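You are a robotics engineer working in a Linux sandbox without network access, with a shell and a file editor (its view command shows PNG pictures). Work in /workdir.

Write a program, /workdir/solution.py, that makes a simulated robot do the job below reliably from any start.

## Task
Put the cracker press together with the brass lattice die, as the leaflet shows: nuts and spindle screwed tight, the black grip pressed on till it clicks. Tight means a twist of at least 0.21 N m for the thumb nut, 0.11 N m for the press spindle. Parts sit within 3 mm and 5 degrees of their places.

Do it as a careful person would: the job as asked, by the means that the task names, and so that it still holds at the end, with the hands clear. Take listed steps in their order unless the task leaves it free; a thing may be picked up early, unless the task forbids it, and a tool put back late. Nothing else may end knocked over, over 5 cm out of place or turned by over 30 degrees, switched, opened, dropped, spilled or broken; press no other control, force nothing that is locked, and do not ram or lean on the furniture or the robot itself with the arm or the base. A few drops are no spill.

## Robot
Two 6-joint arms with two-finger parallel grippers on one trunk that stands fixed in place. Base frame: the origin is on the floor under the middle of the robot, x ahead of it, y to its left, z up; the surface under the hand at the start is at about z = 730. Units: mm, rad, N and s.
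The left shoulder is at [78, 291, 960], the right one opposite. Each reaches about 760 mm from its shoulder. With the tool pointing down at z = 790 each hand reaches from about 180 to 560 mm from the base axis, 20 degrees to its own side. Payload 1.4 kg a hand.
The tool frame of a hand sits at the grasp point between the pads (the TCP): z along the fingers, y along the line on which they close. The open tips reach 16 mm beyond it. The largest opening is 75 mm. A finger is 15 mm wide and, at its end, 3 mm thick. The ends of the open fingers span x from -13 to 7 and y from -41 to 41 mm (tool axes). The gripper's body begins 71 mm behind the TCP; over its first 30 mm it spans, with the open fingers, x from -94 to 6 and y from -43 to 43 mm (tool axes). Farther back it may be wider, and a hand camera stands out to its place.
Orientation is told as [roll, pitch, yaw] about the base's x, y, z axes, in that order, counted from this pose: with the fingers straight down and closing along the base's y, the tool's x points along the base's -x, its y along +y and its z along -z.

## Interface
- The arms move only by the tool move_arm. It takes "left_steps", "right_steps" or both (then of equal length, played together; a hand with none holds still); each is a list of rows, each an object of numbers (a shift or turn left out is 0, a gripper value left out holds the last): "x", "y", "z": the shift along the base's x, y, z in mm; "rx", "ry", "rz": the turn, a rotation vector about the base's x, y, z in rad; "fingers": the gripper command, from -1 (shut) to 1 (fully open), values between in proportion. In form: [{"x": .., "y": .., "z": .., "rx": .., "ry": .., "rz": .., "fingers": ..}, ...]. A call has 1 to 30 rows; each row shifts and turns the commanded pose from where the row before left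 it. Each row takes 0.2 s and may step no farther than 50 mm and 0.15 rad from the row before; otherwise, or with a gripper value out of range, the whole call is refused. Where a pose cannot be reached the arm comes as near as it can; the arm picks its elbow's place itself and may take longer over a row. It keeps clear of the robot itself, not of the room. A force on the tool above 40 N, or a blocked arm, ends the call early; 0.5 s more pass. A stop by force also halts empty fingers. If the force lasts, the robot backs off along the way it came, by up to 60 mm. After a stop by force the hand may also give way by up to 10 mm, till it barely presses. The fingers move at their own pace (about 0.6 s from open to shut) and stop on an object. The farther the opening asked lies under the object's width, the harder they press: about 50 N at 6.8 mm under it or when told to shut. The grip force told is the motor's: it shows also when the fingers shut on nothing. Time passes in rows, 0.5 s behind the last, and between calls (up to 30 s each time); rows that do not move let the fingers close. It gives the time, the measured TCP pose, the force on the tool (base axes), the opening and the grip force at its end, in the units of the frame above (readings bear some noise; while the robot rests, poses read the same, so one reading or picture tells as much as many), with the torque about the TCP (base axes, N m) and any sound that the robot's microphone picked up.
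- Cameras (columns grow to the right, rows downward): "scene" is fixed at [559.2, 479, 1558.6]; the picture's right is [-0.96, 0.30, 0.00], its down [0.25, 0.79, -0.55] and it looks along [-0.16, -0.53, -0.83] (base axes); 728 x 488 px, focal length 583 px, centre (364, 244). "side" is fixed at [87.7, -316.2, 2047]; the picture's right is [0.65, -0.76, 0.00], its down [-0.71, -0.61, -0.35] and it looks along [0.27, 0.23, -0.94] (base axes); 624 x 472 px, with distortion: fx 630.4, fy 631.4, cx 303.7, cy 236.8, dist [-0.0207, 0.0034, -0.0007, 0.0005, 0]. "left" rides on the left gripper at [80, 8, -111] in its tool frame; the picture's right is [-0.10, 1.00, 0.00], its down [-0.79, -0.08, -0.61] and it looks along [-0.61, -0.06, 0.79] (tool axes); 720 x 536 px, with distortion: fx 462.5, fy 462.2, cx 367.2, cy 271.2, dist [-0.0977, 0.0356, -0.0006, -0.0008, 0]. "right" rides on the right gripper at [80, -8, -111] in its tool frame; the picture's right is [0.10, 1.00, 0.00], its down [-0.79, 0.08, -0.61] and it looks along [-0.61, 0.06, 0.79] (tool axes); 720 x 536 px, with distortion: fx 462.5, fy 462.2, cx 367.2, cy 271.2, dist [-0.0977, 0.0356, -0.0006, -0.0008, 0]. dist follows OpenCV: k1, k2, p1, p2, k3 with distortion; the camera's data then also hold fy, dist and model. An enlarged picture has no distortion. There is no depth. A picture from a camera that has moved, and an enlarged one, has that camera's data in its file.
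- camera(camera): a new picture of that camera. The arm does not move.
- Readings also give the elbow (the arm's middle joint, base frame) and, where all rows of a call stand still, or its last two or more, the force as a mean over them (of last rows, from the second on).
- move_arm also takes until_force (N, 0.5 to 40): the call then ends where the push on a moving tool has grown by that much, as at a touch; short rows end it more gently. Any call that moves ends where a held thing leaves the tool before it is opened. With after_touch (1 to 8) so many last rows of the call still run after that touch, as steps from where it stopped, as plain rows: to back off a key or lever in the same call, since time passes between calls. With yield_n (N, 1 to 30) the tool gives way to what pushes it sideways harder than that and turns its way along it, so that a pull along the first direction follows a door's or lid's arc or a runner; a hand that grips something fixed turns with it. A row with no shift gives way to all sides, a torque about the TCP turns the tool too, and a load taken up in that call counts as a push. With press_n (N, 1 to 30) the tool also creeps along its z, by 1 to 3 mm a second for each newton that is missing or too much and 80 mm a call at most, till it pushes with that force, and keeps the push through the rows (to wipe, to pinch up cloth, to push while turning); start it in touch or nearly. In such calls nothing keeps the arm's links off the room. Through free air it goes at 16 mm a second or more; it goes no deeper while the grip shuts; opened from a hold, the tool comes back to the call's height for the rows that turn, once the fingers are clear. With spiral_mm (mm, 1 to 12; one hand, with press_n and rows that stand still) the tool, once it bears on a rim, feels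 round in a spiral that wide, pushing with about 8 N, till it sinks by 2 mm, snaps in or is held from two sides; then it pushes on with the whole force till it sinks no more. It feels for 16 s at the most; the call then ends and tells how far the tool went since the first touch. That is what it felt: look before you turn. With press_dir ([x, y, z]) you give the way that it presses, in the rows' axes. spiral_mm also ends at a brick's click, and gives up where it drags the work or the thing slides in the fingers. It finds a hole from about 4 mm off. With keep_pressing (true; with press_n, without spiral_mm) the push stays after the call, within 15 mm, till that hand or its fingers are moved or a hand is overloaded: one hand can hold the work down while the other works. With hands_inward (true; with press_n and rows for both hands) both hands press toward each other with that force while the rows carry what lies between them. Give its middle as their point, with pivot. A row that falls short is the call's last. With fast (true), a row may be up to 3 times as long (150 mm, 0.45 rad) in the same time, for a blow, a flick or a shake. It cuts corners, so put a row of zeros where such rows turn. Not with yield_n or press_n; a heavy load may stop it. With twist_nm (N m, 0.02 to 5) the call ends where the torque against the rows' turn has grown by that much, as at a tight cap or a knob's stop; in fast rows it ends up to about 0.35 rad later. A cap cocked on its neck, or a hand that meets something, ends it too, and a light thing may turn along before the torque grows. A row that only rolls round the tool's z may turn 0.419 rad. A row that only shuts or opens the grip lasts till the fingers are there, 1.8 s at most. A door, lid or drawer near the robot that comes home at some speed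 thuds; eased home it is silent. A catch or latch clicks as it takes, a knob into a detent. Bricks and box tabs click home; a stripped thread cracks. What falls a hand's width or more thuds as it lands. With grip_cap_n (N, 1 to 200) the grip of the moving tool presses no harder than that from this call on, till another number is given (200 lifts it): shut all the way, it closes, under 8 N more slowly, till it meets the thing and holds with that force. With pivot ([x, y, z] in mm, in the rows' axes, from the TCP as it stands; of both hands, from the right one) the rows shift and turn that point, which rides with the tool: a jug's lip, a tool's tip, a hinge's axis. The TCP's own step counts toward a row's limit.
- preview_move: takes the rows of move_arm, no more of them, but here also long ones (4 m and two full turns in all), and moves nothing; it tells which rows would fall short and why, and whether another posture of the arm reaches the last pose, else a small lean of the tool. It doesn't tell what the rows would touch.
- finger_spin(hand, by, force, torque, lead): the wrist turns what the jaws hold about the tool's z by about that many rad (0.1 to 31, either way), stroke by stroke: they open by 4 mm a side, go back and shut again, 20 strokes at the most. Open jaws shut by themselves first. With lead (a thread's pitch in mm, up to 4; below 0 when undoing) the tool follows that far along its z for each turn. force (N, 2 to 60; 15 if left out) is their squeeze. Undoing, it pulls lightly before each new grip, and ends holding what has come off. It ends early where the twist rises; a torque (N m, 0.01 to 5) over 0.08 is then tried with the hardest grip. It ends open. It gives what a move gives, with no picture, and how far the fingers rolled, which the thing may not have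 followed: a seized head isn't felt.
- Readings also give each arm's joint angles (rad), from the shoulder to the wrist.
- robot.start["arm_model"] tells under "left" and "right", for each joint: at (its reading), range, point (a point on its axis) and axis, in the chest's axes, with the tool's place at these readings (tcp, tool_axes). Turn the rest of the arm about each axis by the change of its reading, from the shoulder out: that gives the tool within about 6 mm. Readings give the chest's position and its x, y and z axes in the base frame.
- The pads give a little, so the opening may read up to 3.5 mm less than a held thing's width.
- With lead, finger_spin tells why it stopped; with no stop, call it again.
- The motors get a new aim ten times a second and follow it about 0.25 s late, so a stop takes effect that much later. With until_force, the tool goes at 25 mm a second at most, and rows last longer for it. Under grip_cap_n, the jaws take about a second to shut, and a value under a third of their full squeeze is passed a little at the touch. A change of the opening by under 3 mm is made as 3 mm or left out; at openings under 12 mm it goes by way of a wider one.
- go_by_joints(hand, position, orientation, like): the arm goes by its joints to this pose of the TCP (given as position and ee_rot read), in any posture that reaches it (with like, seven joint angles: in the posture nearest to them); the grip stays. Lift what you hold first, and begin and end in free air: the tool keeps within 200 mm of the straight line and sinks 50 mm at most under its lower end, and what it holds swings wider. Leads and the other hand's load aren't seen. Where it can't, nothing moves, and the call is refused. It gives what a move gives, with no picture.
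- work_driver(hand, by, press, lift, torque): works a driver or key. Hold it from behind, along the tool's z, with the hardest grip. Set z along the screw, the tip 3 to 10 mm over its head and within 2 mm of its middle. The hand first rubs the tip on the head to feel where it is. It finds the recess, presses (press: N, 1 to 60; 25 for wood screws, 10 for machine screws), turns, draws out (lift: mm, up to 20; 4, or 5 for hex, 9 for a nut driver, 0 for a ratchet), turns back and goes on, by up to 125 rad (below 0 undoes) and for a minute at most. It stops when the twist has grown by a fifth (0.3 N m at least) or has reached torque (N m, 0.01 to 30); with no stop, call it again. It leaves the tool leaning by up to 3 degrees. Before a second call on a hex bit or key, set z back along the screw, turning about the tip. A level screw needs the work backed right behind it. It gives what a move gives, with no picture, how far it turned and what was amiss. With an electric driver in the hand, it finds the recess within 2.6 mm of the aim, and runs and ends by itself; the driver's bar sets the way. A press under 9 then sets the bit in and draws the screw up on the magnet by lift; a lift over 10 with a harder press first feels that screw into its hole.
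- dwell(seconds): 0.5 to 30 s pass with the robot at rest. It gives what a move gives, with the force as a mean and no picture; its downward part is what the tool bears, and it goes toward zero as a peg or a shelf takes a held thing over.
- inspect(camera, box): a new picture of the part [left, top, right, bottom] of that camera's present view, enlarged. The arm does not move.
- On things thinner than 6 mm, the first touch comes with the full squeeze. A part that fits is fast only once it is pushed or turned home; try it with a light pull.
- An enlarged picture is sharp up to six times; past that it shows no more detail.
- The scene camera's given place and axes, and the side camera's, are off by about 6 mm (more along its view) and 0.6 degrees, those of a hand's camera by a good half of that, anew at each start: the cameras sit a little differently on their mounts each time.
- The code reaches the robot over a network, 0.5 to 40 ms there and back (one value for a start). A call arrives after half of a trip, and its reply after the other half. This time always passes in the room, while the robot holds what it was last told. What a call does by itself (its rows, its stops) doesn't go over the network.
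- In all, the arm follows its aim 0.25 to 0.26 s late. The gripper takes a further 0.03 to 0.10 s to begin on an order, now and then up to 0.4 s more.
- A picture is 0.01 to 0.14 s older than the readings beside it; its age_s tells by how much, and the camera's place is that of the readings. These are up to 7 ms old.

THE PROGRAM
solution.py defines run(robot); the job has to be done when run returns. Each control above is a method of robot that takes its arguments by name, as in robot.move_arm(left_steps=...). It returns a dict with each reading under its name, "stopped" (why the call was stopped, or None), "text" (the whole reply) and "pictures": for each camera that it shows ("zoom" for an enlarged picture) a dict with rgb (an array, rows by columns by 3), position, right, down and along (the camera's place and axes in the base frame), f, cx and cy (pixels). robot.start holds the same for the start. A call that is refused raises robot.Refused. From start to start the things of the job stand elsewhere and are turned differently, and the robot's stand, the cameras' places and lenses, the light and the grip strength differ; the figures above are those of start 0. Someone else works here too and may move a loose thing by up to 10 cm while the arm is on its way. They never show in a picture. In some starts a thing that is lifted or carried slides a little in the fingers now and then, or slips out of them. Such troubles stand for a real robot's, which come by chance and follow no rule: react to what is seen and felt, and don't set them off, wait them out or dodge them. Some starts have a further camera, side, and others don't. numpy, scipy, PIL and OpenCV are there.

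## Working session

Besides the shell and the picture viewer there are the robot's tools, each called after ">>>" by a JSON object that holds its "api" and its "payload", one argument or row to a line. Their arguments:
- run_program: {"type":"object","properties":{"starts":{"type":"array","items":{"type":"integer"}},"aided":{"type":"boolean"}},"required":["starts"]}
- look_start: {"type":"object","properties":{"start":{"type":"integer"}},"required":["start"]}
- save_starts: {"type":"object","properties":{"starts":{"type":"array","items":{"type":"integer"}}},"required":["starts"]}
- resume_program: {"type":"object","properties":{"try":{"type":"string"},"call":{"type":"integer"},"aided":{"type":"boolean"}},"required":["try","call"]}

Start 0 reads:
time_s: 0.0
left_position: [289.4, 168.1, 985.8]
left_ee_rot: [0.004, -0.002, 0.0]
left_wrist_force: [0.0, -0.1, -0.2]
left_torque: [0.01, 0.0, -0.01]
left_finger_gap: 74.9
left_gripper_force: 0.1
left_joint angles: [0.452, 0.119, 0.0, 1.677, 1.346, 1.574, 0.452]
left_elbow: [106.1, 278.0, 1222.1]
right_position: [308.0, -128.6, 985.3]
right_ee_rot: [0.004, 0.0, 0.002]
right_wrist_force: [-0.2, -0.4, 0.2]
right_torque: [-0.02, -0.01, -0.04]
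right_finger_gap: 74.9
right_gripper_force: 0.0
right_joint angles: [0.529, 0.253, 0.0, 1.518, 1.368, 1.567, 0.529]
right_elbow: [134.1, -256.9, 1215.9]
chest position: [0.1, 0.0, 960.1]
chest axes: [[1.0, 0.0, 0.0], [0.0, 1.0, 0.0], [0.0, 0.0, 1.0]]
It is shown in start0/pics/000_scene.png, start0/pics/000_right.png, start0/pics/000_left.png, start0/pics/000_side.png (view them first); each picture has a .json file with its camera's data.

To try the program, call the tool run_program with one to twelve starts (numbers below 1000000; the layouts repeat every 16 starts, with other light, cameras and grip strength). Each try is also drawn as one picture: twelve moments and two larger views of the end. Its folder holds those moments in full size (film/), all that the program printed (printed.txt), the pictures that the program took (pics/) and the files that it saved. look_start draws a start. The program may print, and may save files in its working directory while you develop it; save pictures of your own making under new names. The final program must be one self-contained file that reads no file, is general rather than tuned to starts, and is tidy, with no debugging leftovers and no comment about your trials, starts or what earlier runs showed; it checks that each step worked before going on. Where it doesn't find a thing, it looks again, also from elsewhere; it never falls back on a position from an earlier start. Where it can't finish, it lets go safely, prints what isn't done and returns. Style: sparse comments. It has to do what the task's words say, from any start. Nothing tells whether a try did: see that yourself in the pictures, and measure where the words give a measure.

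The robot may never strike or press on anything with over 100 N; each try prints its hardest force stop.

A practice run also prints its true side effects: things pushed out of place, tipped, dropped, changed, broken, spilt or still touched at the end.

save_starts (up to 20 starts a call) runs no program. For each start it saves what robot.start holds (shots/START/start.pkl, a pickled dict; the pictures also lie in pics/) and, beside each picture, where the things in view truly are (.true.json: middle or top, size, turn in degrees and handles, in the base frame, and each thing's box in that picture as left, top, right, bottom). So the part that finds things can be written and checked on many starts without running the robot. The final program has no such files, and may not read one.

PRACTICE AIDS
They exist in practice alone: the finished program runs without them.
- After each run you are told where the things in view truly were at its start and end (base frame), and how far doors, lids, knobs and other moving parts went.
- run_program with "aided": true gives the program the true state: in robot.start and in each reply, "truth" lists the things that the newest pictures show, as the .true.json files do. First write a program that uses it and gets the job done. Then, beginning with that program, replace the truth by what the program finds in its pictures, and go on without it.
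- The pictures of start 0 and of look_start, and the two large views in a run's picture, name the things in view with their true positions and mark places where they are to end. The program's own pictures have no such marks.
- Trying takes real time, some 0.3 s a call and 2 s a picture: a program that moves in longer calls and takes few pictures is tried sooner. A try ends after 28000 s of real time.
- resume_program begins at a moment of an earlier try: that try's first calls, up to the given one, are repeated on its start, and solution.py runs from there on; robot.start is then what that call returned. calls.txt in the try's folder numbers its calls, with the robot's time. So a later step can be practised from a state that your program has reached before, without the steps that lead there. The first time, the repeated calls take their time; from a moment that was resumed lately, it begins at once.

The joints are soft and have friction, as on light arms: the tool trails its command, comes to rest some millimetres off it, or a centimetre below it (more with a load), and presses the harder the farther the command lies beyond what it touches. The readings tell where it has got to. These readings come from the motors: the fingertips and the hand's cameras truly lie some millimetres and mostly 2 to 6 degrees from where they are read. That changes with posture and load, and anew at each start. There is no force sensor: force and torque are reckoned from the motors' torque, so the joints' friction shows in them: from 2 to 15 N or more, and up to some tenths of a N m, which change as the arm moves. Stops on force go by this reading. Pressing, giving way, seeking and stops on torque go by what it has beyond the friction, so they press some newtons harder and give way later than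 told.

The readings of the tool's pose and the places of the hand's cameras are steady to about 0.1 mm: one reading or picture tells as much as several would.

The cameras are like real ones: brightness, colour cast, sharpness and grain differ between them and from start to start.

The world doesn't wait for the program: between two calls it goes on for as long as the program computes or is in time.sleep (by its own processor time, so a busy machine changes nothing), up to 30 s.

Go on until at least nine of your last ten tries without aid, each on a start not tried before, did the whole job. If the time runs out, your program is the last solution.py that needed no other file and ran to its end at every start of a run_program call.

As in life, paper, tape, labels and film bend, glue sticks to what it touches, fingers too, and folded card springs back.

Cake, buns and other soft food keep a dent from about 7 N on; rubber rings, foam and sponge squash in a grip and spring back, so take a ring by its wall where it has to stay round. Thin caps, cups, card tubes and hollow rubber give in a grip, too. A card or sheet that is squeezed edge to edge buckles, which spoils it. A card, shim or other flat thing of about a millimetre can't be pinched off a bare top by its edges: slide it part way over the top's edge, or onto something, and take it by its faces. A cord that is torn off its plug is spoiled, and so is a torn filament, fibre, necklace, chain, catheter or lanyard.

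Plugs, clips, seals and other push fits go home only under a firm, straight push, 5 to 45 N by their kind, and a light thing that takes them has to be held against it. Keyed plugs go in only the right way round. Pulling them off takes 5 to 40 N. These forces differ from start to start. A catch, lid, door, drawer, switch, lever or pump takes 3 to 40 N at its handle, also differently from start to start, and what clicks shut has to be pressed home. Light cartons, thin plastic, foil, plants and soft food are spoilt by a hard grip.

```bash
cd /workdir; ls -laR . | head -50; cat start0/pics/*.json; nproc; free -g; python3 -V; pip list 2>/dev/null
```

```text
.:
total 16
drwxr-xr-x  4 agent agent 4096 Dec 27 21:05 .
drwxr-xr-x 22 root  root  4096 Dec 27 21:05 ..
drwxr-xr-x  2 agent agent 4096 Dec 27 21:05 pics
drwxr-xr-x  3 agent agent 4096 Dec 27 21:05 start0

./pics:
total 8
drwxr-xr-x 2 agent agent 4096 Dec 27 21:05 .
drwxr-xr-x 4 agent agent 4096 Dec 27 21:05 ..

./start0:
total 12
drwxr-xr-x 3 agent agent 4096 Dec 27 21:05 .
drwxr-xr-x 4 agent agent 4096 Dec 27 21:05 ..
drwxr-xr-x 2 agent agent 4096 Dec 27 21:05 pics

./start0/pics:
total 2036
drwxr-xr-x 2 agent agent   4096 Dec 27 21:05 .
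drwxr-xr-x 3 agent agent   4096 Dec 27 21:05 ..
-rw-r--r-- 1 agent agent    277 Jan  1  1970 000_left.json
-rw-r--r-- 1 agent agent 489984 Jan  1  1970 000_left.png
-rw-r--r-- 1 agent agent    277 Jan  1  1970 000_right.json
-rw-r--r-- 1 agent agent 546198 Jan  1  1970 000_right.png
-rw-r--r-- 1 agent agent    196 Jan  1  1970 000_scene.json
-rw-r--r-- 1 agent agent 604539 Jan  1  1970 000_scene.png
-rw-r--r-- 1 agent agent    274 Jan  1  1970 000_side.json
-rw-r--r-- 1 agent agent 412154 Jan  1  1970 000_side.png
{"position": [207.5, 176.1, 1096.1], "right": [0.0977, 0.9952, 0.0035], "down": [0.7857, -0.0793, 0.6134], "along": [0.6108, -0.0573, -0.7897], "f": 462.5, "cx": 367.2, "cy": 271.2, "fy": 462.2, "dist": [-0.0977, 0.0356, -0.0006, -0.0008, 0], "model": "radial", "age_s": 0.026}{"position": [227.0, -136.6, 1095.6], "right": [-0.0983, 0.9951, 0.0037], "down": [0.7867, 0.0754, 0.6127], "along": [0.6094, 0.0632, -0.7903], "f": 462.5, "cx": 367.2, "cy": 271.2, "fy": 462.2, "dist": [-0.0977, 0.0356, -0.0006, -0.0008, 0], "model": "radial", "age_s": 0.035}{"position": [559.2, 479.0, 1558.6], "right": [-0.9551, 0.2963, 0.0], "down": [0.2466, 0.7948, -0.5545], "along": [-0.1643, -0.5296, -0.8322], "f": 583.1, "cx": 364.0, "cy": 244.0, "age_s": 0.056}{"position": [87.7, -316.2, 2047.0], "right": [0.6478, -0.7618, 0.0], "down": [-0.7128, -0.6061, -0.3528], "along": [0.2687, 0.2285, -0.9357], "f": 630.4, "cx": 303.7, "cy": 236.8, "fy": 631.4, "dist": [-0.0207, 0.0034, -0.0007, 0.0005, 0], "model": "radial", "age_s": 0.09}2
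               total        used        free      shared  buff/cache   available
Mem:               3           0           3           0           0           3
Swap:              0           0           0
Python 3.13.15
```

View /workdir/start0/pics/000_scene.png

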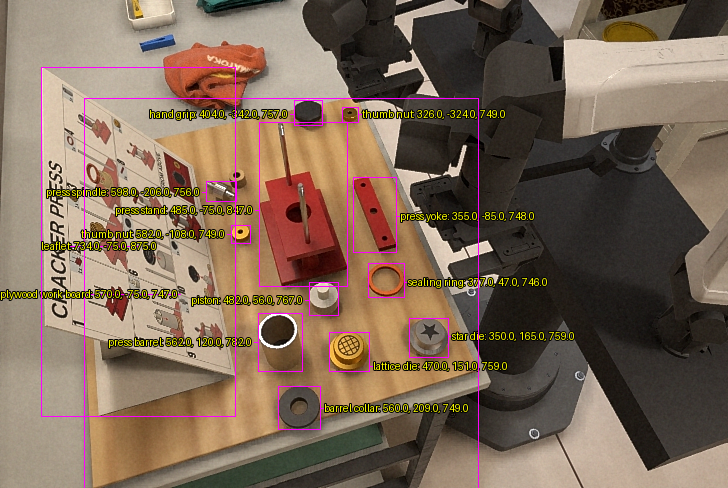

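View /workdir/start0/pics/000_right.png

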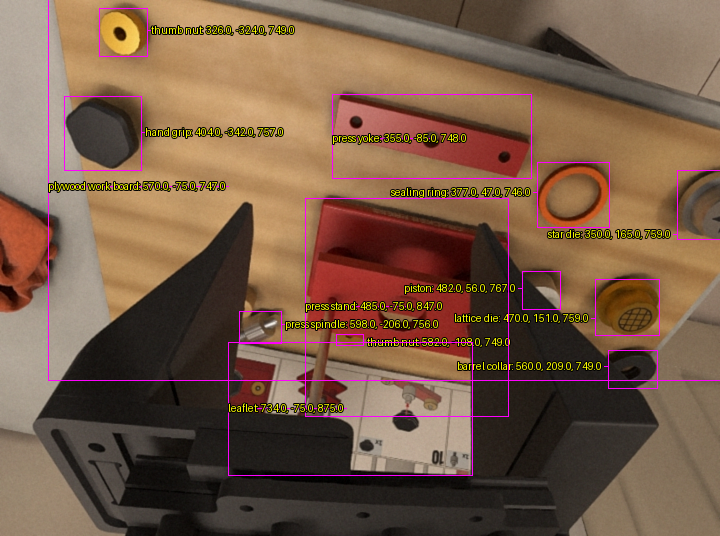

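View /workdir/start0/pics/000_left.png

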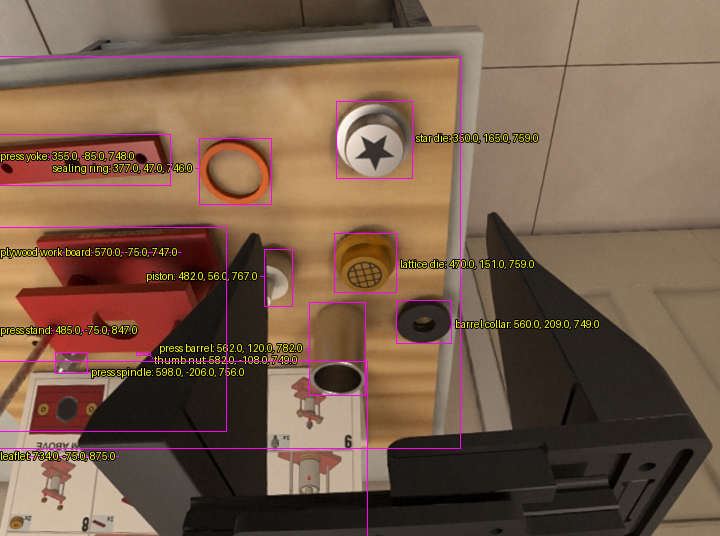

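View /workdir/start0/pics/000_side.png

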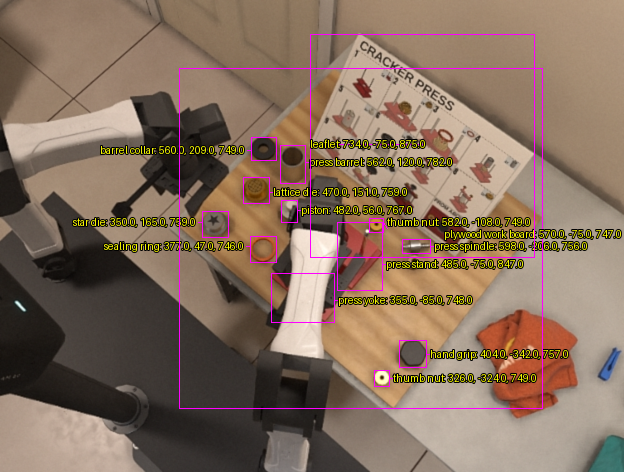

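>>> {"api": "save_starts", "payload": {
  "starts": [0,1,2,3,4,5,6,7,8,9,10,11,12,13,14,15]
}}

```text
shots/0: start.pkl, pics/000_scene.true.json, pics/000_right.true.json, pics/000_left.true.json, pics/000_side.true.json
shots/1: start.pkl, pics/000_scene.true.json, pics/000_right.true.json, pics/000_left.true.json, pics/000_side.true.json
shots/2: start.pkl, pics/000_scene.true.json, pics/000_right.true.json, pics/000_left.true.json, pics/000_side.true.json
shots/3: start.pkl, pics/000_scene.true.json, pics/000_right.true.json, pics/000_left.true.json, pics/000_side.true.json
shots/4: start.pkl, pics/000_scene.true.json, pics/000_right.true.json, pics/000_left.true.json, pics/000_side.true.json
shots/5: start.pkl, pics/000_scene.true.json, pics/000_right.true.json, pics/000_left.true.json, pics/000_side.true.json
shots/6: start.pkl, pics/000_scene.true.json, pics/000_right.true.json, pics/000_left.true.json, pics/000_side.true.json
shots/7: start.pkl, pics/000_scene.true.json, pics/000_right.true.json, pics/000_left.true.json, pics/000_side.true.json
shots/8: start.pkl, pics/000_scene.true.json, pics/000_right.true.json, pics/000_left.true.json, pics/000_side.true.json
shots/9: start.pkl, pics/000_scene.true.json, pics/000_right.true.json, pics/000_left.true.json, pics/000_side.true.json
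shots/10: start.pkl, pics/000_scene.true.json, pics/000_right.true.json, pics/000_left.true.json, pics/000_side.true.json
shots/11: start.pkl, pics/000_scene.true.json, pics/000_right.true.json, pics/000_left.true.json, pics/000_side.true.json
shots/12: start.pkl, pics/000_scene.true.json, pics/000_right.true.json, pics/000_left.true.json, pics/000_side.true.json
shots/13: start.pkl, pics/000_scene.true.json, pics/000_right.true.json, pics/000_left.true.json, pics/000_side.true.json
shots/14: start.pkl, pics/000_scene.true.json, pics/000_right.true.json, pics/000_left.true.json, pics/000_side.true.json
shots/15: start.pkl, pics/000_scene.true.json, pics/000_right.true.json, pics/000_left.true.json, pics/000_side.true.json
```

```bash
cd /workdir; python3 -c "
import numpy, scipy, cv2, PIL
print(numpy.__version__, scipy.__version__, cv2.__version__, PIL.__version__)
import pkgutil
print([m.name for m in pkgutil.iter_modules() if 'site-packages' in str(m.module_finder)])
"; which gcc g++ cc
```

```text
2.3.5 1.16.1 4.12.0 12.3.0
['OpenGL', 'PIL', 'absl', 'etils', 'fsspec', 'glfw', 'importlib_resources', 'mujoco', 'numpy', 'scipy', 'typing_extensions', 'zipp']which: no gcc in (/usr/local/sbin:/usr/local/bin:/usr/sbin:/usr/bin:/sbin:/bin)
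which: no g++ in (/usr/local/sbin:/usr/local/bin:/usr/sbin:/usr/bin:/sbin:/bin)
which: no cc in (/usr/local/sbin:/usr/local/bin:/usr/sbin:/usr/bin:/sbin:/bin)
```

```bash
cd /workdir; cat shots/0/pics/000_scene.true.json; echo; python3 -c "
import pickle, numpy as np
s=pickle.load(open('shots/0/start.pkl','rb'))
for k,v in s.items():
    if k=='pictures':
        for c,p in v.items(): print(c,{a:(b if a!='rgb' else b.shape) for a,b in p.items()})
    else: print(k,':',v)
"
```

```text
{"time_s": 0.0, "things": [{"name": "lattice die", "centre": [470.0, 151.0, 759.0], "size": [58.0, 58.0, 34.0], "yaw": -80.0, "tilt": 0, "foot_top_z": [742.0, 776.0], "box": [329, 332, 369, 371]}, {"name": "sealing ring", "centre": [377.0, 47.0, 746.0], "size": [58.0, 58.0, 8.0], "yaw": -108.0, "tilt": 0, "foot_top_z": [742.0, 750.0], "box": [368, 263, 404, 297]}, {"name": "press barrel", "centre": [562.0, 120.0, 782.0], "size": [54.0, 54.0, 80.0], "yaw": 165.0, "tilt": 0, "foot_top_z": [742.0, 822.0], "box": [258, 313, 302, 371]}, {"name": "piston", "centre": [482.0, 56.0, 767.0], "size": [44.0, 44.0, 50.0], "yaw": -55.0, "tilt": 0, "foot_top_z": [742.0, 792.0], "box": [309, 282, 338, 315]}, {"name": "barrel collar", "centre": [560.0, 209.0, 749.0], "size": [58.0, 58.0, 15.0], "yaw": 80.0, "tilt": 0, "foot_top_z": [742.0, 757.0], "box": [278, 386, 320, 429]}, {"name": "press yoke", "centre": [355.0, -85.0, 748.0], "size": [152.0, 30.0, 12.0], "yaw": -90.0, "tilt": 0, "foot_top_z": [742.0, 754.0], "box": [353, 177, 396, 252]}, {"name": "thumb nut", "centre": [582.0, -108.0, 749.0], "size": [30.0, 29.0, 14.0], "yaw": 52.0, "tilt": 0, "foot_top_z": [742.0, 756.0], "box": [231, 225, 250, 243]}, {"name": "thumb nut", "centre": [326.0, -324.0, 749.0], "size": [30.0, 29.0, 14.0], "yaw": 76.0, "tilt":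 0, "foot_top_z": [742.0, 756.0], "box": [342, 107, 358, 122]}, {"name": "press spindle", "centre": [598.0, -206.0, 756.0], "size": [28.0, 28.0, 58.0], "yaw": -47.0, "tilt": 90, "foot_top_z": [742.0, 770.0], "box": [206, 181, 236, 201]}, {"name": "hand grip", "centre": [404.0, -342.0, 757.0], "size": [54.0, 54.0, 30.0], "yaw": -16.0, "tilt": 0, "foot_top_z": [742.0, 771.0], "box": [294, 100, 322, 125]}, {"name": "star die", "centre": [350.0, 165.0, 759.0], "size": [58.0, 58.0, 34.0], "yaw": -90.0, "tilt": 0, "foot_top_z": [742.0, 776.0], "box": [409, 318, 448, 357]}, {"name": "press stand", "centre": [485.0, -75.0, 847.0], "size": [170.0, 110.0, 210.0], "yaw": -90.0, "tilt": 0, "foot_top_z": [742.0, 951.0], "box": [259, 122, 347, 286]}, {"name": "plywood work board", "centre": [570.0, -75.0, 747.0], "size": [610.0, 550.0, 34.0], "yaw": -90.0, "tilt": 0, "foot_top_z": [730.0, 764.0], "box": [84, 98, 478, 488]}, {"name": "leaflet", "centre": [734.0, -75.0, 875.0], "size": [420.0, 193.0, 265.0], "yaw": -90.0, "tilt": 0, "foot_top_z": [742.0, 1007.0], "box": [41, 67, 235, 416]}]}
stopped : None
text : time_s: 0.0
left_position: [289.4, 168.1, 985.8]
left_ee_rot: [0.004, -0.002, 0.0]
left_wrist_force: [0.0, -0.1, -0.2]
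left_torque: [0.01, 0.0, -0.01]
left_finger_gap: 74.9
left_gripper_force: 0.1
left_joint angles: [0.452, 0.119, 0.0, 1.677, 1.346, 1.574, 0.452]
left_elbow: [106.1, 278.0, 1222.1]
right_position: [308.0, -128.6, 985.3]
right_ee_rot: [0.004, 0.0, 0.002]
right_wrist_force: [-0.2, -0.4, 0.2]
right_torque: [-0.02, -0.01, -0.04]
right_finger_gap: 74.9
right_gripper_force: 0.0
right_joint angles: [0.529, 0.253, 0.0, 1.518, 1.368, 1.567, 0.529]
right_elbow: [134.1, -256.9, 1215.9]
chest position: [0.1, 0.0, 960.1]
chest axes: [[1.0, 0.0, 0.0], [0.0, 1.0, 0.0], [0.0, 0.0, 1.0]]
time_s : 0.0
left_position : [289.4, 168.1, 985.8]
left_ee_rot : [0.004, -0.002, 0.0]
left_wrist_force : [0.0, -0.1, -0.2]
left_torque : [0.01, 0.0, -0.01]
left_finger_gap : 74.9
left_gripper_force : 0.1
left_joint angles : [0.452, 0.119, 0.0, 1.677, 1.346, 1.574, 0.452]
left_elbow : [106.1, 278.0, 1222.1]
right_position : [308.0, -128.6, 985.3]
right_ee_rot : [0.004, 0.0, 0.002]
right_wrist_force : [-0.2, -0.4, 0.2]
right_torque : [-0.02, -0.01, -0.04]
right_finger_gap : 74.9
right_gripper_force : 0.0
right_joint angles : [0.529, 0.253, 0.0, 1.518, 1.368, 1.567, 0.529]
right_elbow : [134.1, -256.9, 1215.9]
chest position : [0.1, 0.0, 960.1]
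chest axes : [[1.0, 0.0, 0.0], [0.0, 1.0, 0.0], [0.0, 0.0, 1.0]]
scene {'position': array([ 559.2,  479. , 1558.6]), 'right': array([-0.9551,  0.2963,  0.    ]), 'down': array([ 0.2466,  0.7948, -0.5545]), 'along': array([-0.1643, -0.5296, -0.8322]), 'f': 583.1, 'cx': 364.0, 'cy': 244.0, 'age_s': 0.056, 'rgb': (488, 728, 3)}
right {'position': array([ 227. , -136.6, 1095.6]), 'right': array([-0.0983,  0.9951,  0.0037]), 'down': array([0.7867, 0.0754, 0.6127]), 'along': array([ 0.6094,  0.0632, -0.7903]), 'f': 462.5, 'cx': 367.2, 'cy': 271.2, 'fy': 462.2, 'dist': array([-0.0977,  0.0356, -0.0006, -0.0008,  0.    ]), 'model': 'radial', 'age_s': 0.035, 'rgb': (536, 720, 3)}
left {'position': array([ 207.5,  176.1, 1096.1]), 'right': array([0.0977, 0.9952, 0.0035]), 'down': array([ 0.7857, -0.0793,  0.6134]), 'along': array([ 0.6108, -0.0573, -0.7897]), 'f': 462.5, 'cx': 367.2, 'cy': 271.2, 'fy': 462.2, 'dist': array([-0.0977,  0.0356, -0.0006, -0.0008,  0.    ]), 'model': 'radial', 'age_s': 0.026, 'rgb': (536, 720, 3)}
side {'position': array([  87.7, -316.2, 2047. ]), 'right': array([ 0.6478, -0.7618,  0.    ]), 'down': array([-0.7128, -0.6061, -0.3528]), 'along': array([ 0.2687,  0.2285, -0.9357]), 'f': 630.4, 'cx': 303.7, 'cy': 236.8, 'fy': 631.4, 'dist': array([-0.0207,  0.0034, -0.0007,  0.0005,  0.    ]), 'model': 'radial', 'age_s': 0.09, 'rgb': (472, 624, 3)}
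arm_model : {'left': {'at': [0.45187, 0.11921, 0.0, 1.67656, 1.34617, 1.57429, 0.45134], 'range': [[-2.58309, 3.01942], [-1.53589, 2.05949], [0.0, 0.0], [0.03491, 3.05433], [-1.53589, 1.53589], [0.03491, 3.10669], [-2.05949, 2.05949]], 'point': [[60.0, 300.0, -40.9], [78.0, 291.2, 0.0], [78.0, 291.2, 0.0], [106.2, 277.5, 262.1], [333.1, 167.4, 265.9], [368.6, 150.2, 191.9], [333.1, 167.6, 156.6]], 'axis': [[0.0, 0.0, -1.0], [0.4366, 0.8996, 0.0], [0.0, 0.0, 0.0], [0.4366, 0.8996, 0.0], [0.4366, 0.8996, 0.0], [0.8996, -0.4366, -0.0004], [-0.0011, -0.0033, 1.0]], 'slides': [False, False, False, False, False, False, False], 'tcp': [289.3, 168.0, 25.6], 'tool_axes': [[-1.0, 0.0005, -0.0011], [0.0005, 1.0, 0.0033], [0.0011, 0.0033, -1.0]]}, 'right': {'at': [0.52918, 0.2529, 0.0, 1.51879, 1.36799, 1.56713, 0.52831], 'range': [[-2.58309, 3.01942], [-1.53589, 2.05949], [0.0, 0.0], [0.03491, 3.05433], [-1.53589, 1.53589], [0.03491, 3.10669], [-2.05949, 2.05949]], 'point': [[60.0, -300.0, -40.9], [77.3, -289.9, 0.0], [77.3, -289.9, 0.0], [134.3, -256.5, 255.6], [351.8, -129.3, 265.5], [386.1, -109.3, 191.6], [352.0, -129.1, 156.2]], 'axis': [[0.0, 0.0, 1.0], [-0.5049, 0.8632, 0.0], [0.0, 0.0, 0.0], [-0.5049, 0.8632, 0.0], [-0.5049, 0.8632, 0.0], [-0.8632, -0.5049, -0.0019], [-0.0002, 0.0041, -1.0]], 'slides': [False, False, False, False, False, False, False], 'tcp': [307.9, -128.6, 25.2], 'tool_axes': [[-1.0, -0.0009, 0.0002], [-0.0009, 1.0, 0.0041], [-0.0002, 0.0041, -1.0]]}}
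```

```bash
cd /workdir; mkdir -p tmp; python3 -c "
import pickle, numpy as np, cv2
ims=[]
for i in range(16):
    s=pickle.load(open(f'shots/{i}/start.pkl','rb'))
    print(i, s['left_position'], s['right_position'], s['chest position'] if 'chest position' in s else '', {c:(p['rgb'].shape, np.round(p['position']), p['f']) for c,p in s['pictures'].items()})
    im=s['pictures']['scene']['rgb']
    ims.append(cv2.resize(im,(728,488)))
for k in range(4):
    a=ims[4*k:4*k+4]
    cv2.imwrite(f'tmp/m{k}.png', np.vstack([np.hstack(a[:2]),np.hstack(a[2:])])[...,::-1])
"
```

```text
0 [289.4, 168.1, 985.8] [308.0, -128.6, 985.3] [0.1, 0.0, 960.1] {'scene': ((488, 728, 3), array([ 559.,  479., 1559.]), 583.1), 'right': ((536, 720, 3), array([ 227., -137., 1096.]), 462.5), 'left': ((536, 720, 3), array([ 208.,  176., 1096.]), 462.5), 'side': ((472, 624, 3), array([  88., -316., 2047.]), 630.4)}
1 [235.5, 491.2, 1012.7] [317.0, -105.9, 984.7] [-0.0, -0.2, 959.9] {'scene': ((488, 728, 3), array([ 437.,  712., 1574.]), 670.4), 'right': ((536, 720, 3), array([ 236., -115., 1095.]), 462.5), 'left': ((536, 720, 3), array([ 154.,  498., 1123.]), 462.5), 'side': ((472, 624, 3), array([  62., 1272., 1194.]), 630.4)}
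2 [304.6, 137.7, 1018.8] [268.2, -460.2, 985.4] [-0.1, 0.0, 959.9] {'scene': ((488, 728, 3), array([ 695.,  368., 1680.]), 475.0), 'right': ((536, 720, 3), array([ 187., -466., 1096.]), 462.5), 'left': ((536, 720, 3), array([ 223.,  146., 1130.]), 462.5), 'side': ((472, 624, 3), array([ 198., -363., 1797.]), 549.5)}
3 [275.9, 188.8, 1020.5] [278.2, -439.7, 983.7] [-0.1, -0.1, 959.9] {'scene': ((488, 728, 3), array([ 744., -415., 1652.]), 670.4), 'right': ((536, 720, 3), array([ 198., -445., 1094.]), 462.5), 'left': ((536, 720, 3), array([ 196.,  198., 1131.]), 462.5), 'side': ((472, 624, 3), array([  50., -423., 2078.]), 630.4)}
4 [310.5, 120.7, 985.2] [307.0, -128.4, 984.9] [0.0, 0.0, 960.1] {'scene': ((488, 728, 3), array([ 828.,  317., 1568.]), 542.5), 'right': ((536, 720, 3), array([ 228., -138., 1096.]), 462.5), 'left': ((536, 720, 3), array([ 232.,  129., 1096.]), 462.5), 'side': ((472, 624, 3), array([ 239., -184., 1764.]), 630.4)}
5 [266.5, 454.4, 983.1] [256.2, -470.7, 983.9] [0.2, 0.0, 960.0] {'scene': ((488, 728, 3), array([ 583., -631., 1563.]), 638.7), 'right': ((536, 720, 3), array([ 176., -476., 1095.]), 462.5), 'left': ((536, 720, 3), array([ 185.,  461., 1093.]), 462.5), 'side': ((472, 624, 3), array([  61.,  -10., 1806.]), 582.6)}
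6 [244.4, 482.9, 984.2] [276.1, -441.1, 982.7] [0.0, 0.0, 960.0] {'scene': ((488, 728, 3), array([ 186.,  541., 1686.]), 666.8), 'right': ((536, 720, 3), array([ 195., -448., 1093.]), 462.5), 'left': ((536, 720, 3), array([ 164.,  487., 1095.]), 462.5), 'side': ((472, 624, 3), array([  20.,   51., 2163.]), 630.4)}
7 [274.8, 449.4, 987.7] [294.2, -158.3, 985.3] [-0.1, 0.0, 959.8] {'scene': ((488, 728, 3), array([ 265., -740., 1408.]), 521.6), 'right': ((536, 720, 3), array([ 214., -166., 1096.]), 462.5), 'left': ((536, 720, 3), array([ 195.,  456., 1098.]), 462.5), 'side': ((472, 624, 3), array([ 170., -108., 1800.]), 532.4)}
8 [260.9, 467.8, 984.5] [297.7, -151.4, 1028.7] [-0.1, -0.0, 960.1] {'scene': ((488, 728, 3), array([ 860.,  589., 1446.]), 579.8), 'right': ((536, 720, 3), array([ 218., -160., 1139.]), 462.5), 'left': ((536, 720, 3), array([ 182.,  473., 1095.]), 462.5), 'side': ((472, 624, 3), array([ 191.,  350., 1748.]), 595.2)}
9 [315.0, 109.1, 985.6] [335.9, -208.0, 985.0] [0.0, -0.2, 959.9] {'scene': ((488, 728, 3), array([ 748.,  592., 1357.]), 538.8), 'right': ((536, 720, 3), array([ 255., -216., 1095.]), 462.5), 'left': ((536, 720, 3), array([ 234.,  118., 1096.]), 462.5), 'side': ((472, 624, 3), array([ 234., -325., 1720.]), 495.8)}
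10 [298.0, 152.1, 985.2] [313.8, -113.3, 985.0] [-0.1, 0.0, 960.1] {'scene': ((488, 728, 3), array([ 638., -492., 1659.]), 618.5), 'right': ((536, 720, 3), array([ 233., -121., 1095.]), 462.5), 'left': ((536, 720, 3), array([ 217.,  160., 1096.]), 462.5), 'side': ((472, 624, 3), array([ 186.,  108., 1806.]), 574.9)}
11 [250.6, 475.2, 983.7] [272.7, -450.7, 983.2] [0.0, -0.2, 960.2] {'scene': ((488, 728, 3), array([ 430.,  711., 1534.]), 670.4), 'right': ((536, 720, 3), array([ 193., -457., 1094.]), 462.5), 'left': ((536, 720, 3), array([ 172.,  483., 1094.]), 462.5), 'side': ((472, 624, 3), array([ 205.,  109., 1839.]), 456.7)}
12 [315.4, 113.3, 984.8] [292.5, -161.4, 985.0] [-0.1, 0.1, 960.1] {'scene': ((488, 728, 3), array([ 148., -649., 1643.]), 514.5), 'right': ((536, 720, 3), array([ 212., -170., 1095.]), 462.5), 'left': ((536, 720, 3), array([ 234.,  121., 1095.]), 462.5), 'side': ((472, 624, 3), array([ 690., -470., 2120.]), 630.4)}
13 [267.1, 59.9, 985.9] [333.0, -211.6, 985.1] [0.1, -0.1, 960.0] {'scene': ((488, 728, 3), array([ 186., -795., 1391.]), 670.4), 'right': ((536, 720, 3), array([ 253., -220., 1096.]), 462.5), 'left': ((536, 720, 3), array([ 187.,   68., 1096.]), 462.5), 'side': ((472, 624, 3), array([ 644., -310., 1718.]), 580.4)}
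14 [264.2, 457.3, 983.2] [304.6, -136.7, 985.2] [-0.0, 0.2, 960.1] {'scene': ((488, 728, 3), array([ 653., 1021., 1682.]), 670.4), 'right': ((536, 720, 3), array([ 226., -145., 1094.]), 462.5), 'left': ((536, 720, 3), array([ 184.,  464., 1094.]), 462.5), 'side': ((472, 624, 3), array([  76., -181., 2126.]), 630.4)}
15 [256.4, 93.3, 1028.2] [263.2, -459.9, 1023.2] [-0.1, 0.0, 960.1] {'scene': ((488, 728, 3), array([ 824., -606., 1448.]), 645.3), 'right': ((536, 720, 3), array([ 183., -466., 1133.]), 462.5), 'left': ((536, 720, 3), array([ 176.,  101., 1139.]), 462.5), 'side': ((472, 624, 3), array([  46., -439., 2059.]), 630.4)}
```

View /workdir/tmp/m0.png

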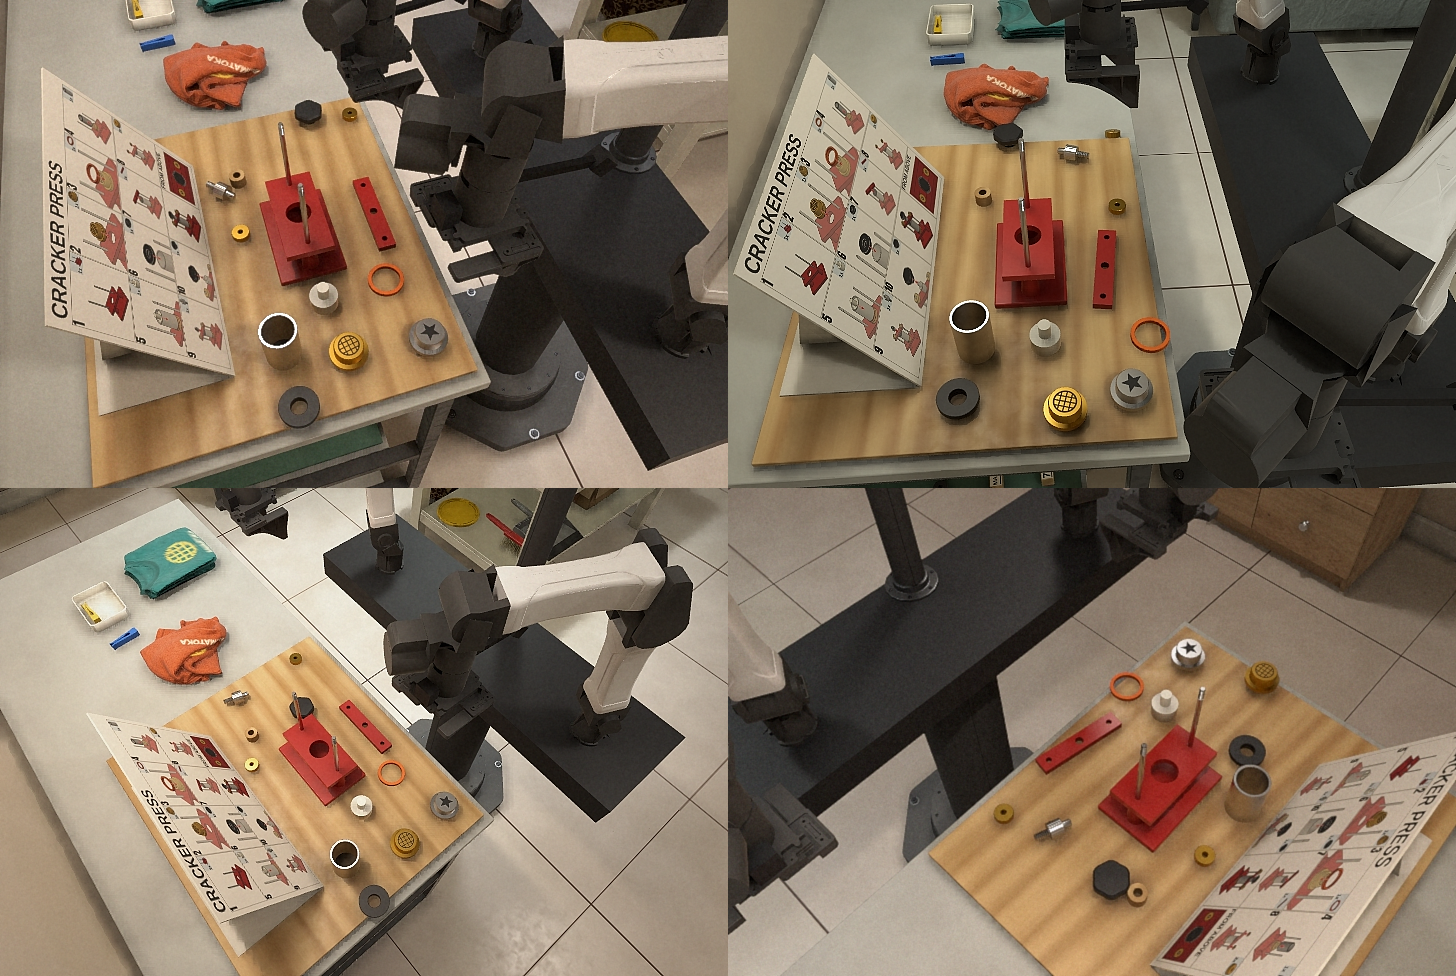

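View /workdir/tmp/m1.png

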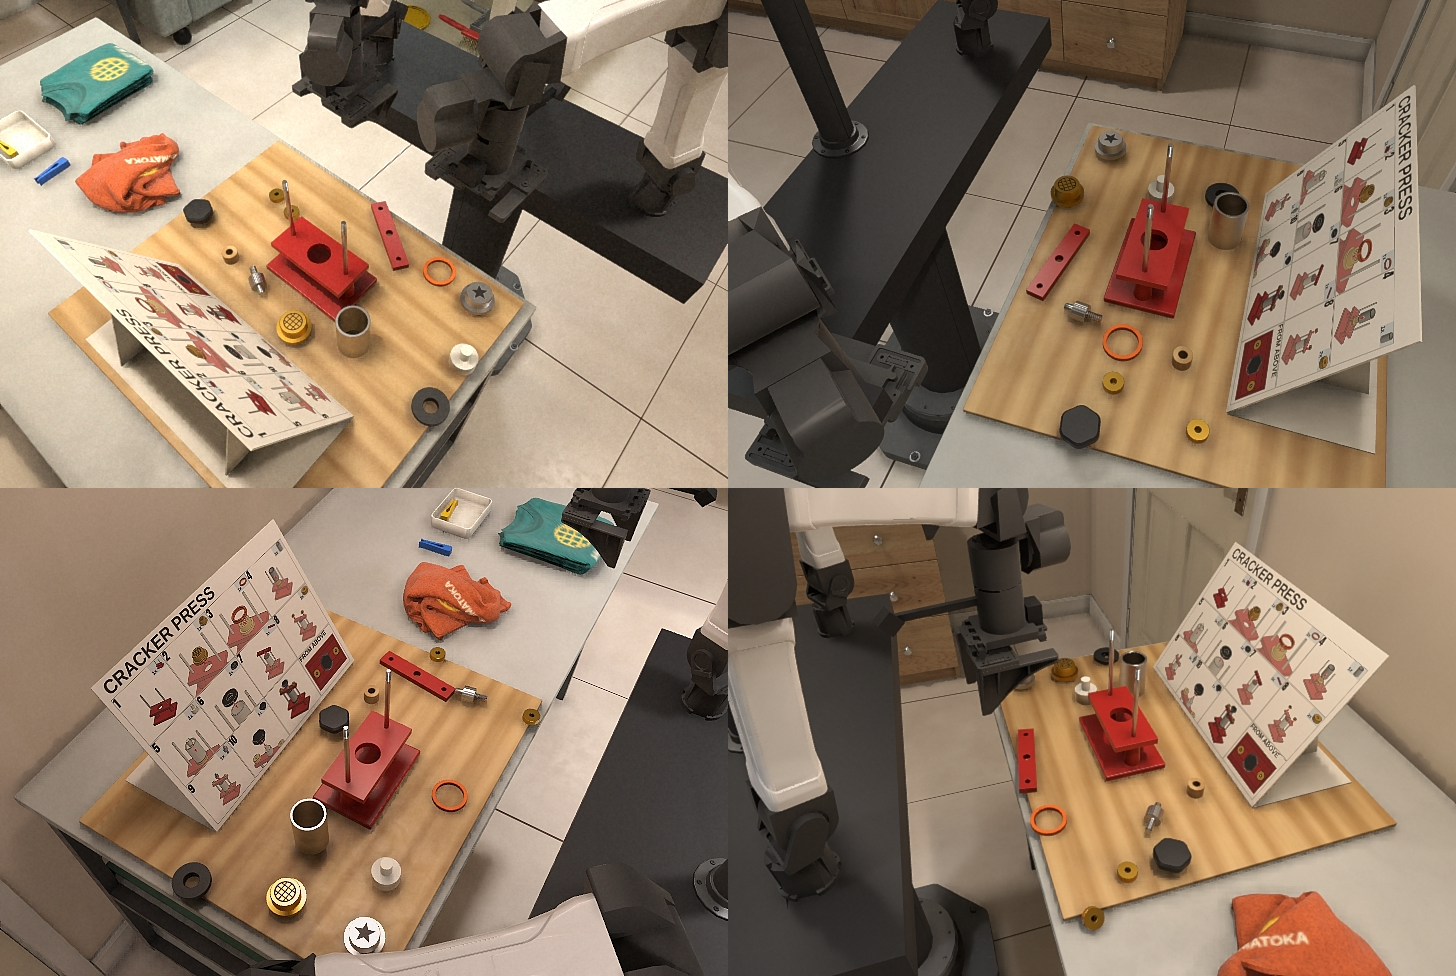

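View /workdir/tmp/m2.png

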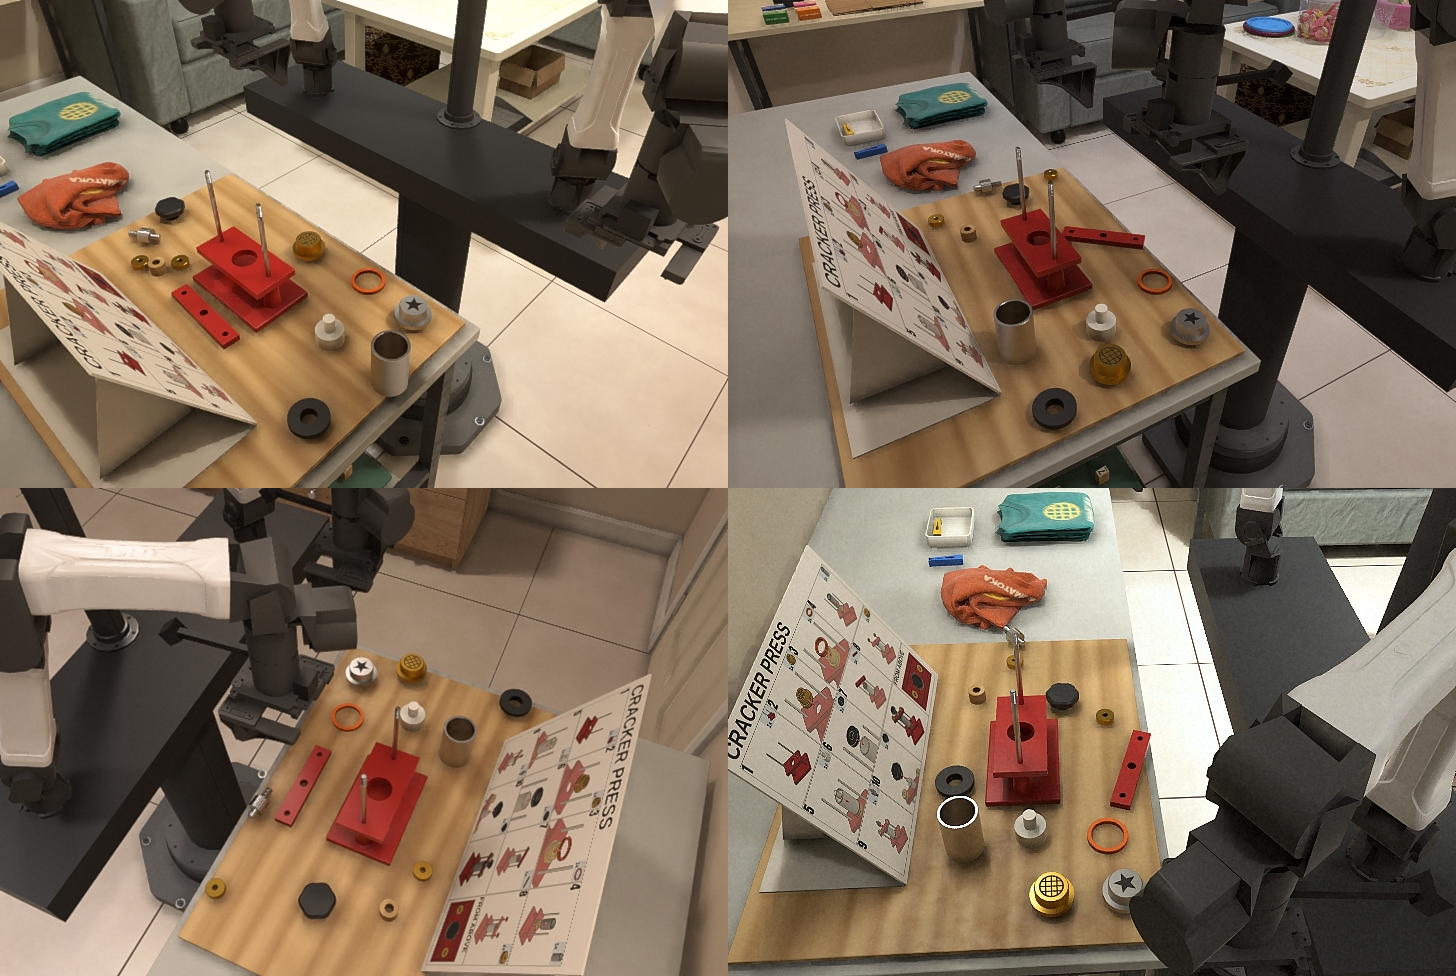

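View /workdir/tmp/m3.png

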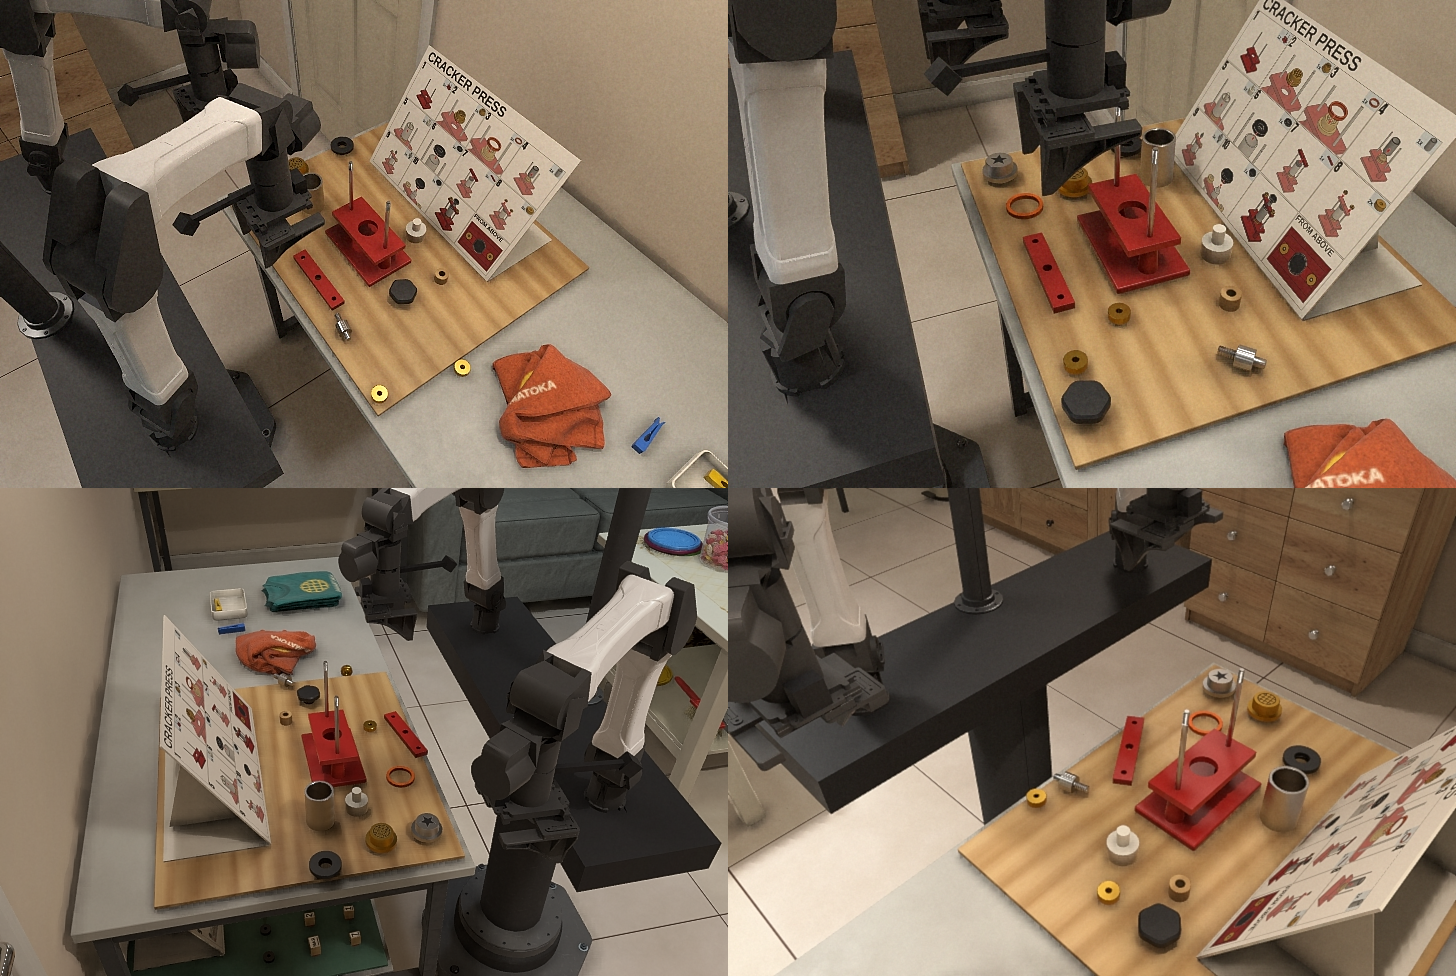

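```bash
cd /workdir; python3 -c "
import json
for i in range(16):
    d={}
    for c in ['scene','side','left','right']:
        t=json.load(open(f'shots/{i}/pics/000_{c}.true.json'))['things']
        for x in t: d[(x['name'],tuple(x['centre']))]=x
    print('--',i)
    print('; '.join(f\"{k[0].replace('press ','')} {int(k[1][0])},{int(k[1][1])},{int(k[1][2])} y{int(x['yaw'])}\"+(f' t{x[\"tilt\"]}' if x['tilt'] else '') for k,x in d.items()))
    print({k[0]:x['size'] for k,x in d.items()} if i<4 else '')
"
```

```text
-- 0
lattice die 470,151,759 y-80; sealing ring 377,47,746 y-108; barrel 562,120,782 y165; piston 482,56,767 y-55; barrel collar 560,209,749 y80; yoke 355,-85,748 y-90; thumb nut 582,-108,749 y52; thumb nut 326,-324,749 y76; spindle 598,-206,756 y-47 t90; hand grip 404,-342,757 y-16; star die 350,165,759 y-90; stand 485,-75,847 y-90; plywood work board 570,-75,747 y-90; leaflet 734,-75,875 y-90
{'lattice die': [58.0, 58.0, 34.0], 'sealing ring': [58.0, 58.0, 8.0], 'press barrel': [54.0, 54.0, 80.0], 'piston': [44.0, 44.0, 50.0], 'barrel collar': [58.0, 58.0, 15.0], 'press yoke': [152.0, 30.0, 12.0], 'thumb nut': [30.0, 29.0, 14.0], 'press spindle': [28.0, 28.0, 58.0], 'hand grip': [54.0, 54.0, 30.0], 'star die': [58.0, 58.0, 34.0], 'press stand': [170.0, 110.0, 210.0], 'plywood work board': [610.0, 550.0, 34.0], 'leaflet': [420.0, 193.0, 265.0]}
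-- 1
lattice die 441,287,759 y-16; sealing ring 312,172,746 y-26; barrel 565,175,782 y-90; piston 465,175,767 y-90; barrel collar 585,260,749 y-157; yoke 368,43,748 y82; thumb nut 336,-88,749 y-148; thumb nut 325,-292,740 y25 t27; spindle 404,-225,756 y158 t90; hand grip 523,-277,757 y40; stand 485,25,847 y-90; star die 350,265,759 y-90; plywood work board 570,25,747 y-90
{'lattice die': [58.0, 58.0, 34.0], 'sealing ring': [58.0, 58.0, 8.0], 'press barrel': [54.0, 54.0, 80.0], 'piston': [44.0, 44.0, 50.0], 'barrel collar': [58.0, 58.0, 15.0], 'press yoke': [152.0, 30.0, 12.0], 'thumb nut': [30.0, 29.0, 14.0], 'press spindle': [28.0, 28.0, 58.0], 'hand grip': [54.0, 54.0, 30.0], 'press stand': [170.0, 110.0, 210.0], 'star die': [58.0, 58.0, 34.0], 'plywood work board': [610.0, 550.0, 34.0]}
-- 2Traceback (most recent call last):
  File "<string>", line 9, in <module>
    print('; '.join(f"{k[0].replace('press ','')} {int(k[1][0])},{int(k[1][1])},{int(k[1][2])} y{int(x['yaw'])}"+(f' t{x["tilt"]}' if x['tilt'] else '') for k,x in d.items()))
          ~~~~~~~~~^^^^^^^^^^^^^^^^^^^^^^^^^^^^^^^^^^^^^^^^^^^^^^^^^^^^^^^^^^^^^^^^^^^^^^^^^^^^^^^^^^^^^^^^^^^^^^^^^^^^^^^^^^^^^^^^^^^^^^^^^^^^^^^^^^^^^^^^^^^^^^^^^^^^^^^^^^^
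  File "<string>", line 9, in <genexpr>
    print('; '.join(f"{k[0].replace('press ','')} {int(k[1][0])},{int(k[1][1])},{int(k[1][2])} y{int(x['yaw'])}"+(f' t{x["tilt"]}' if x['tilt'] else '') for k,x in d.items()))
                                                                                                     ~^^^^^^^
KeyError: 'yaw'
```

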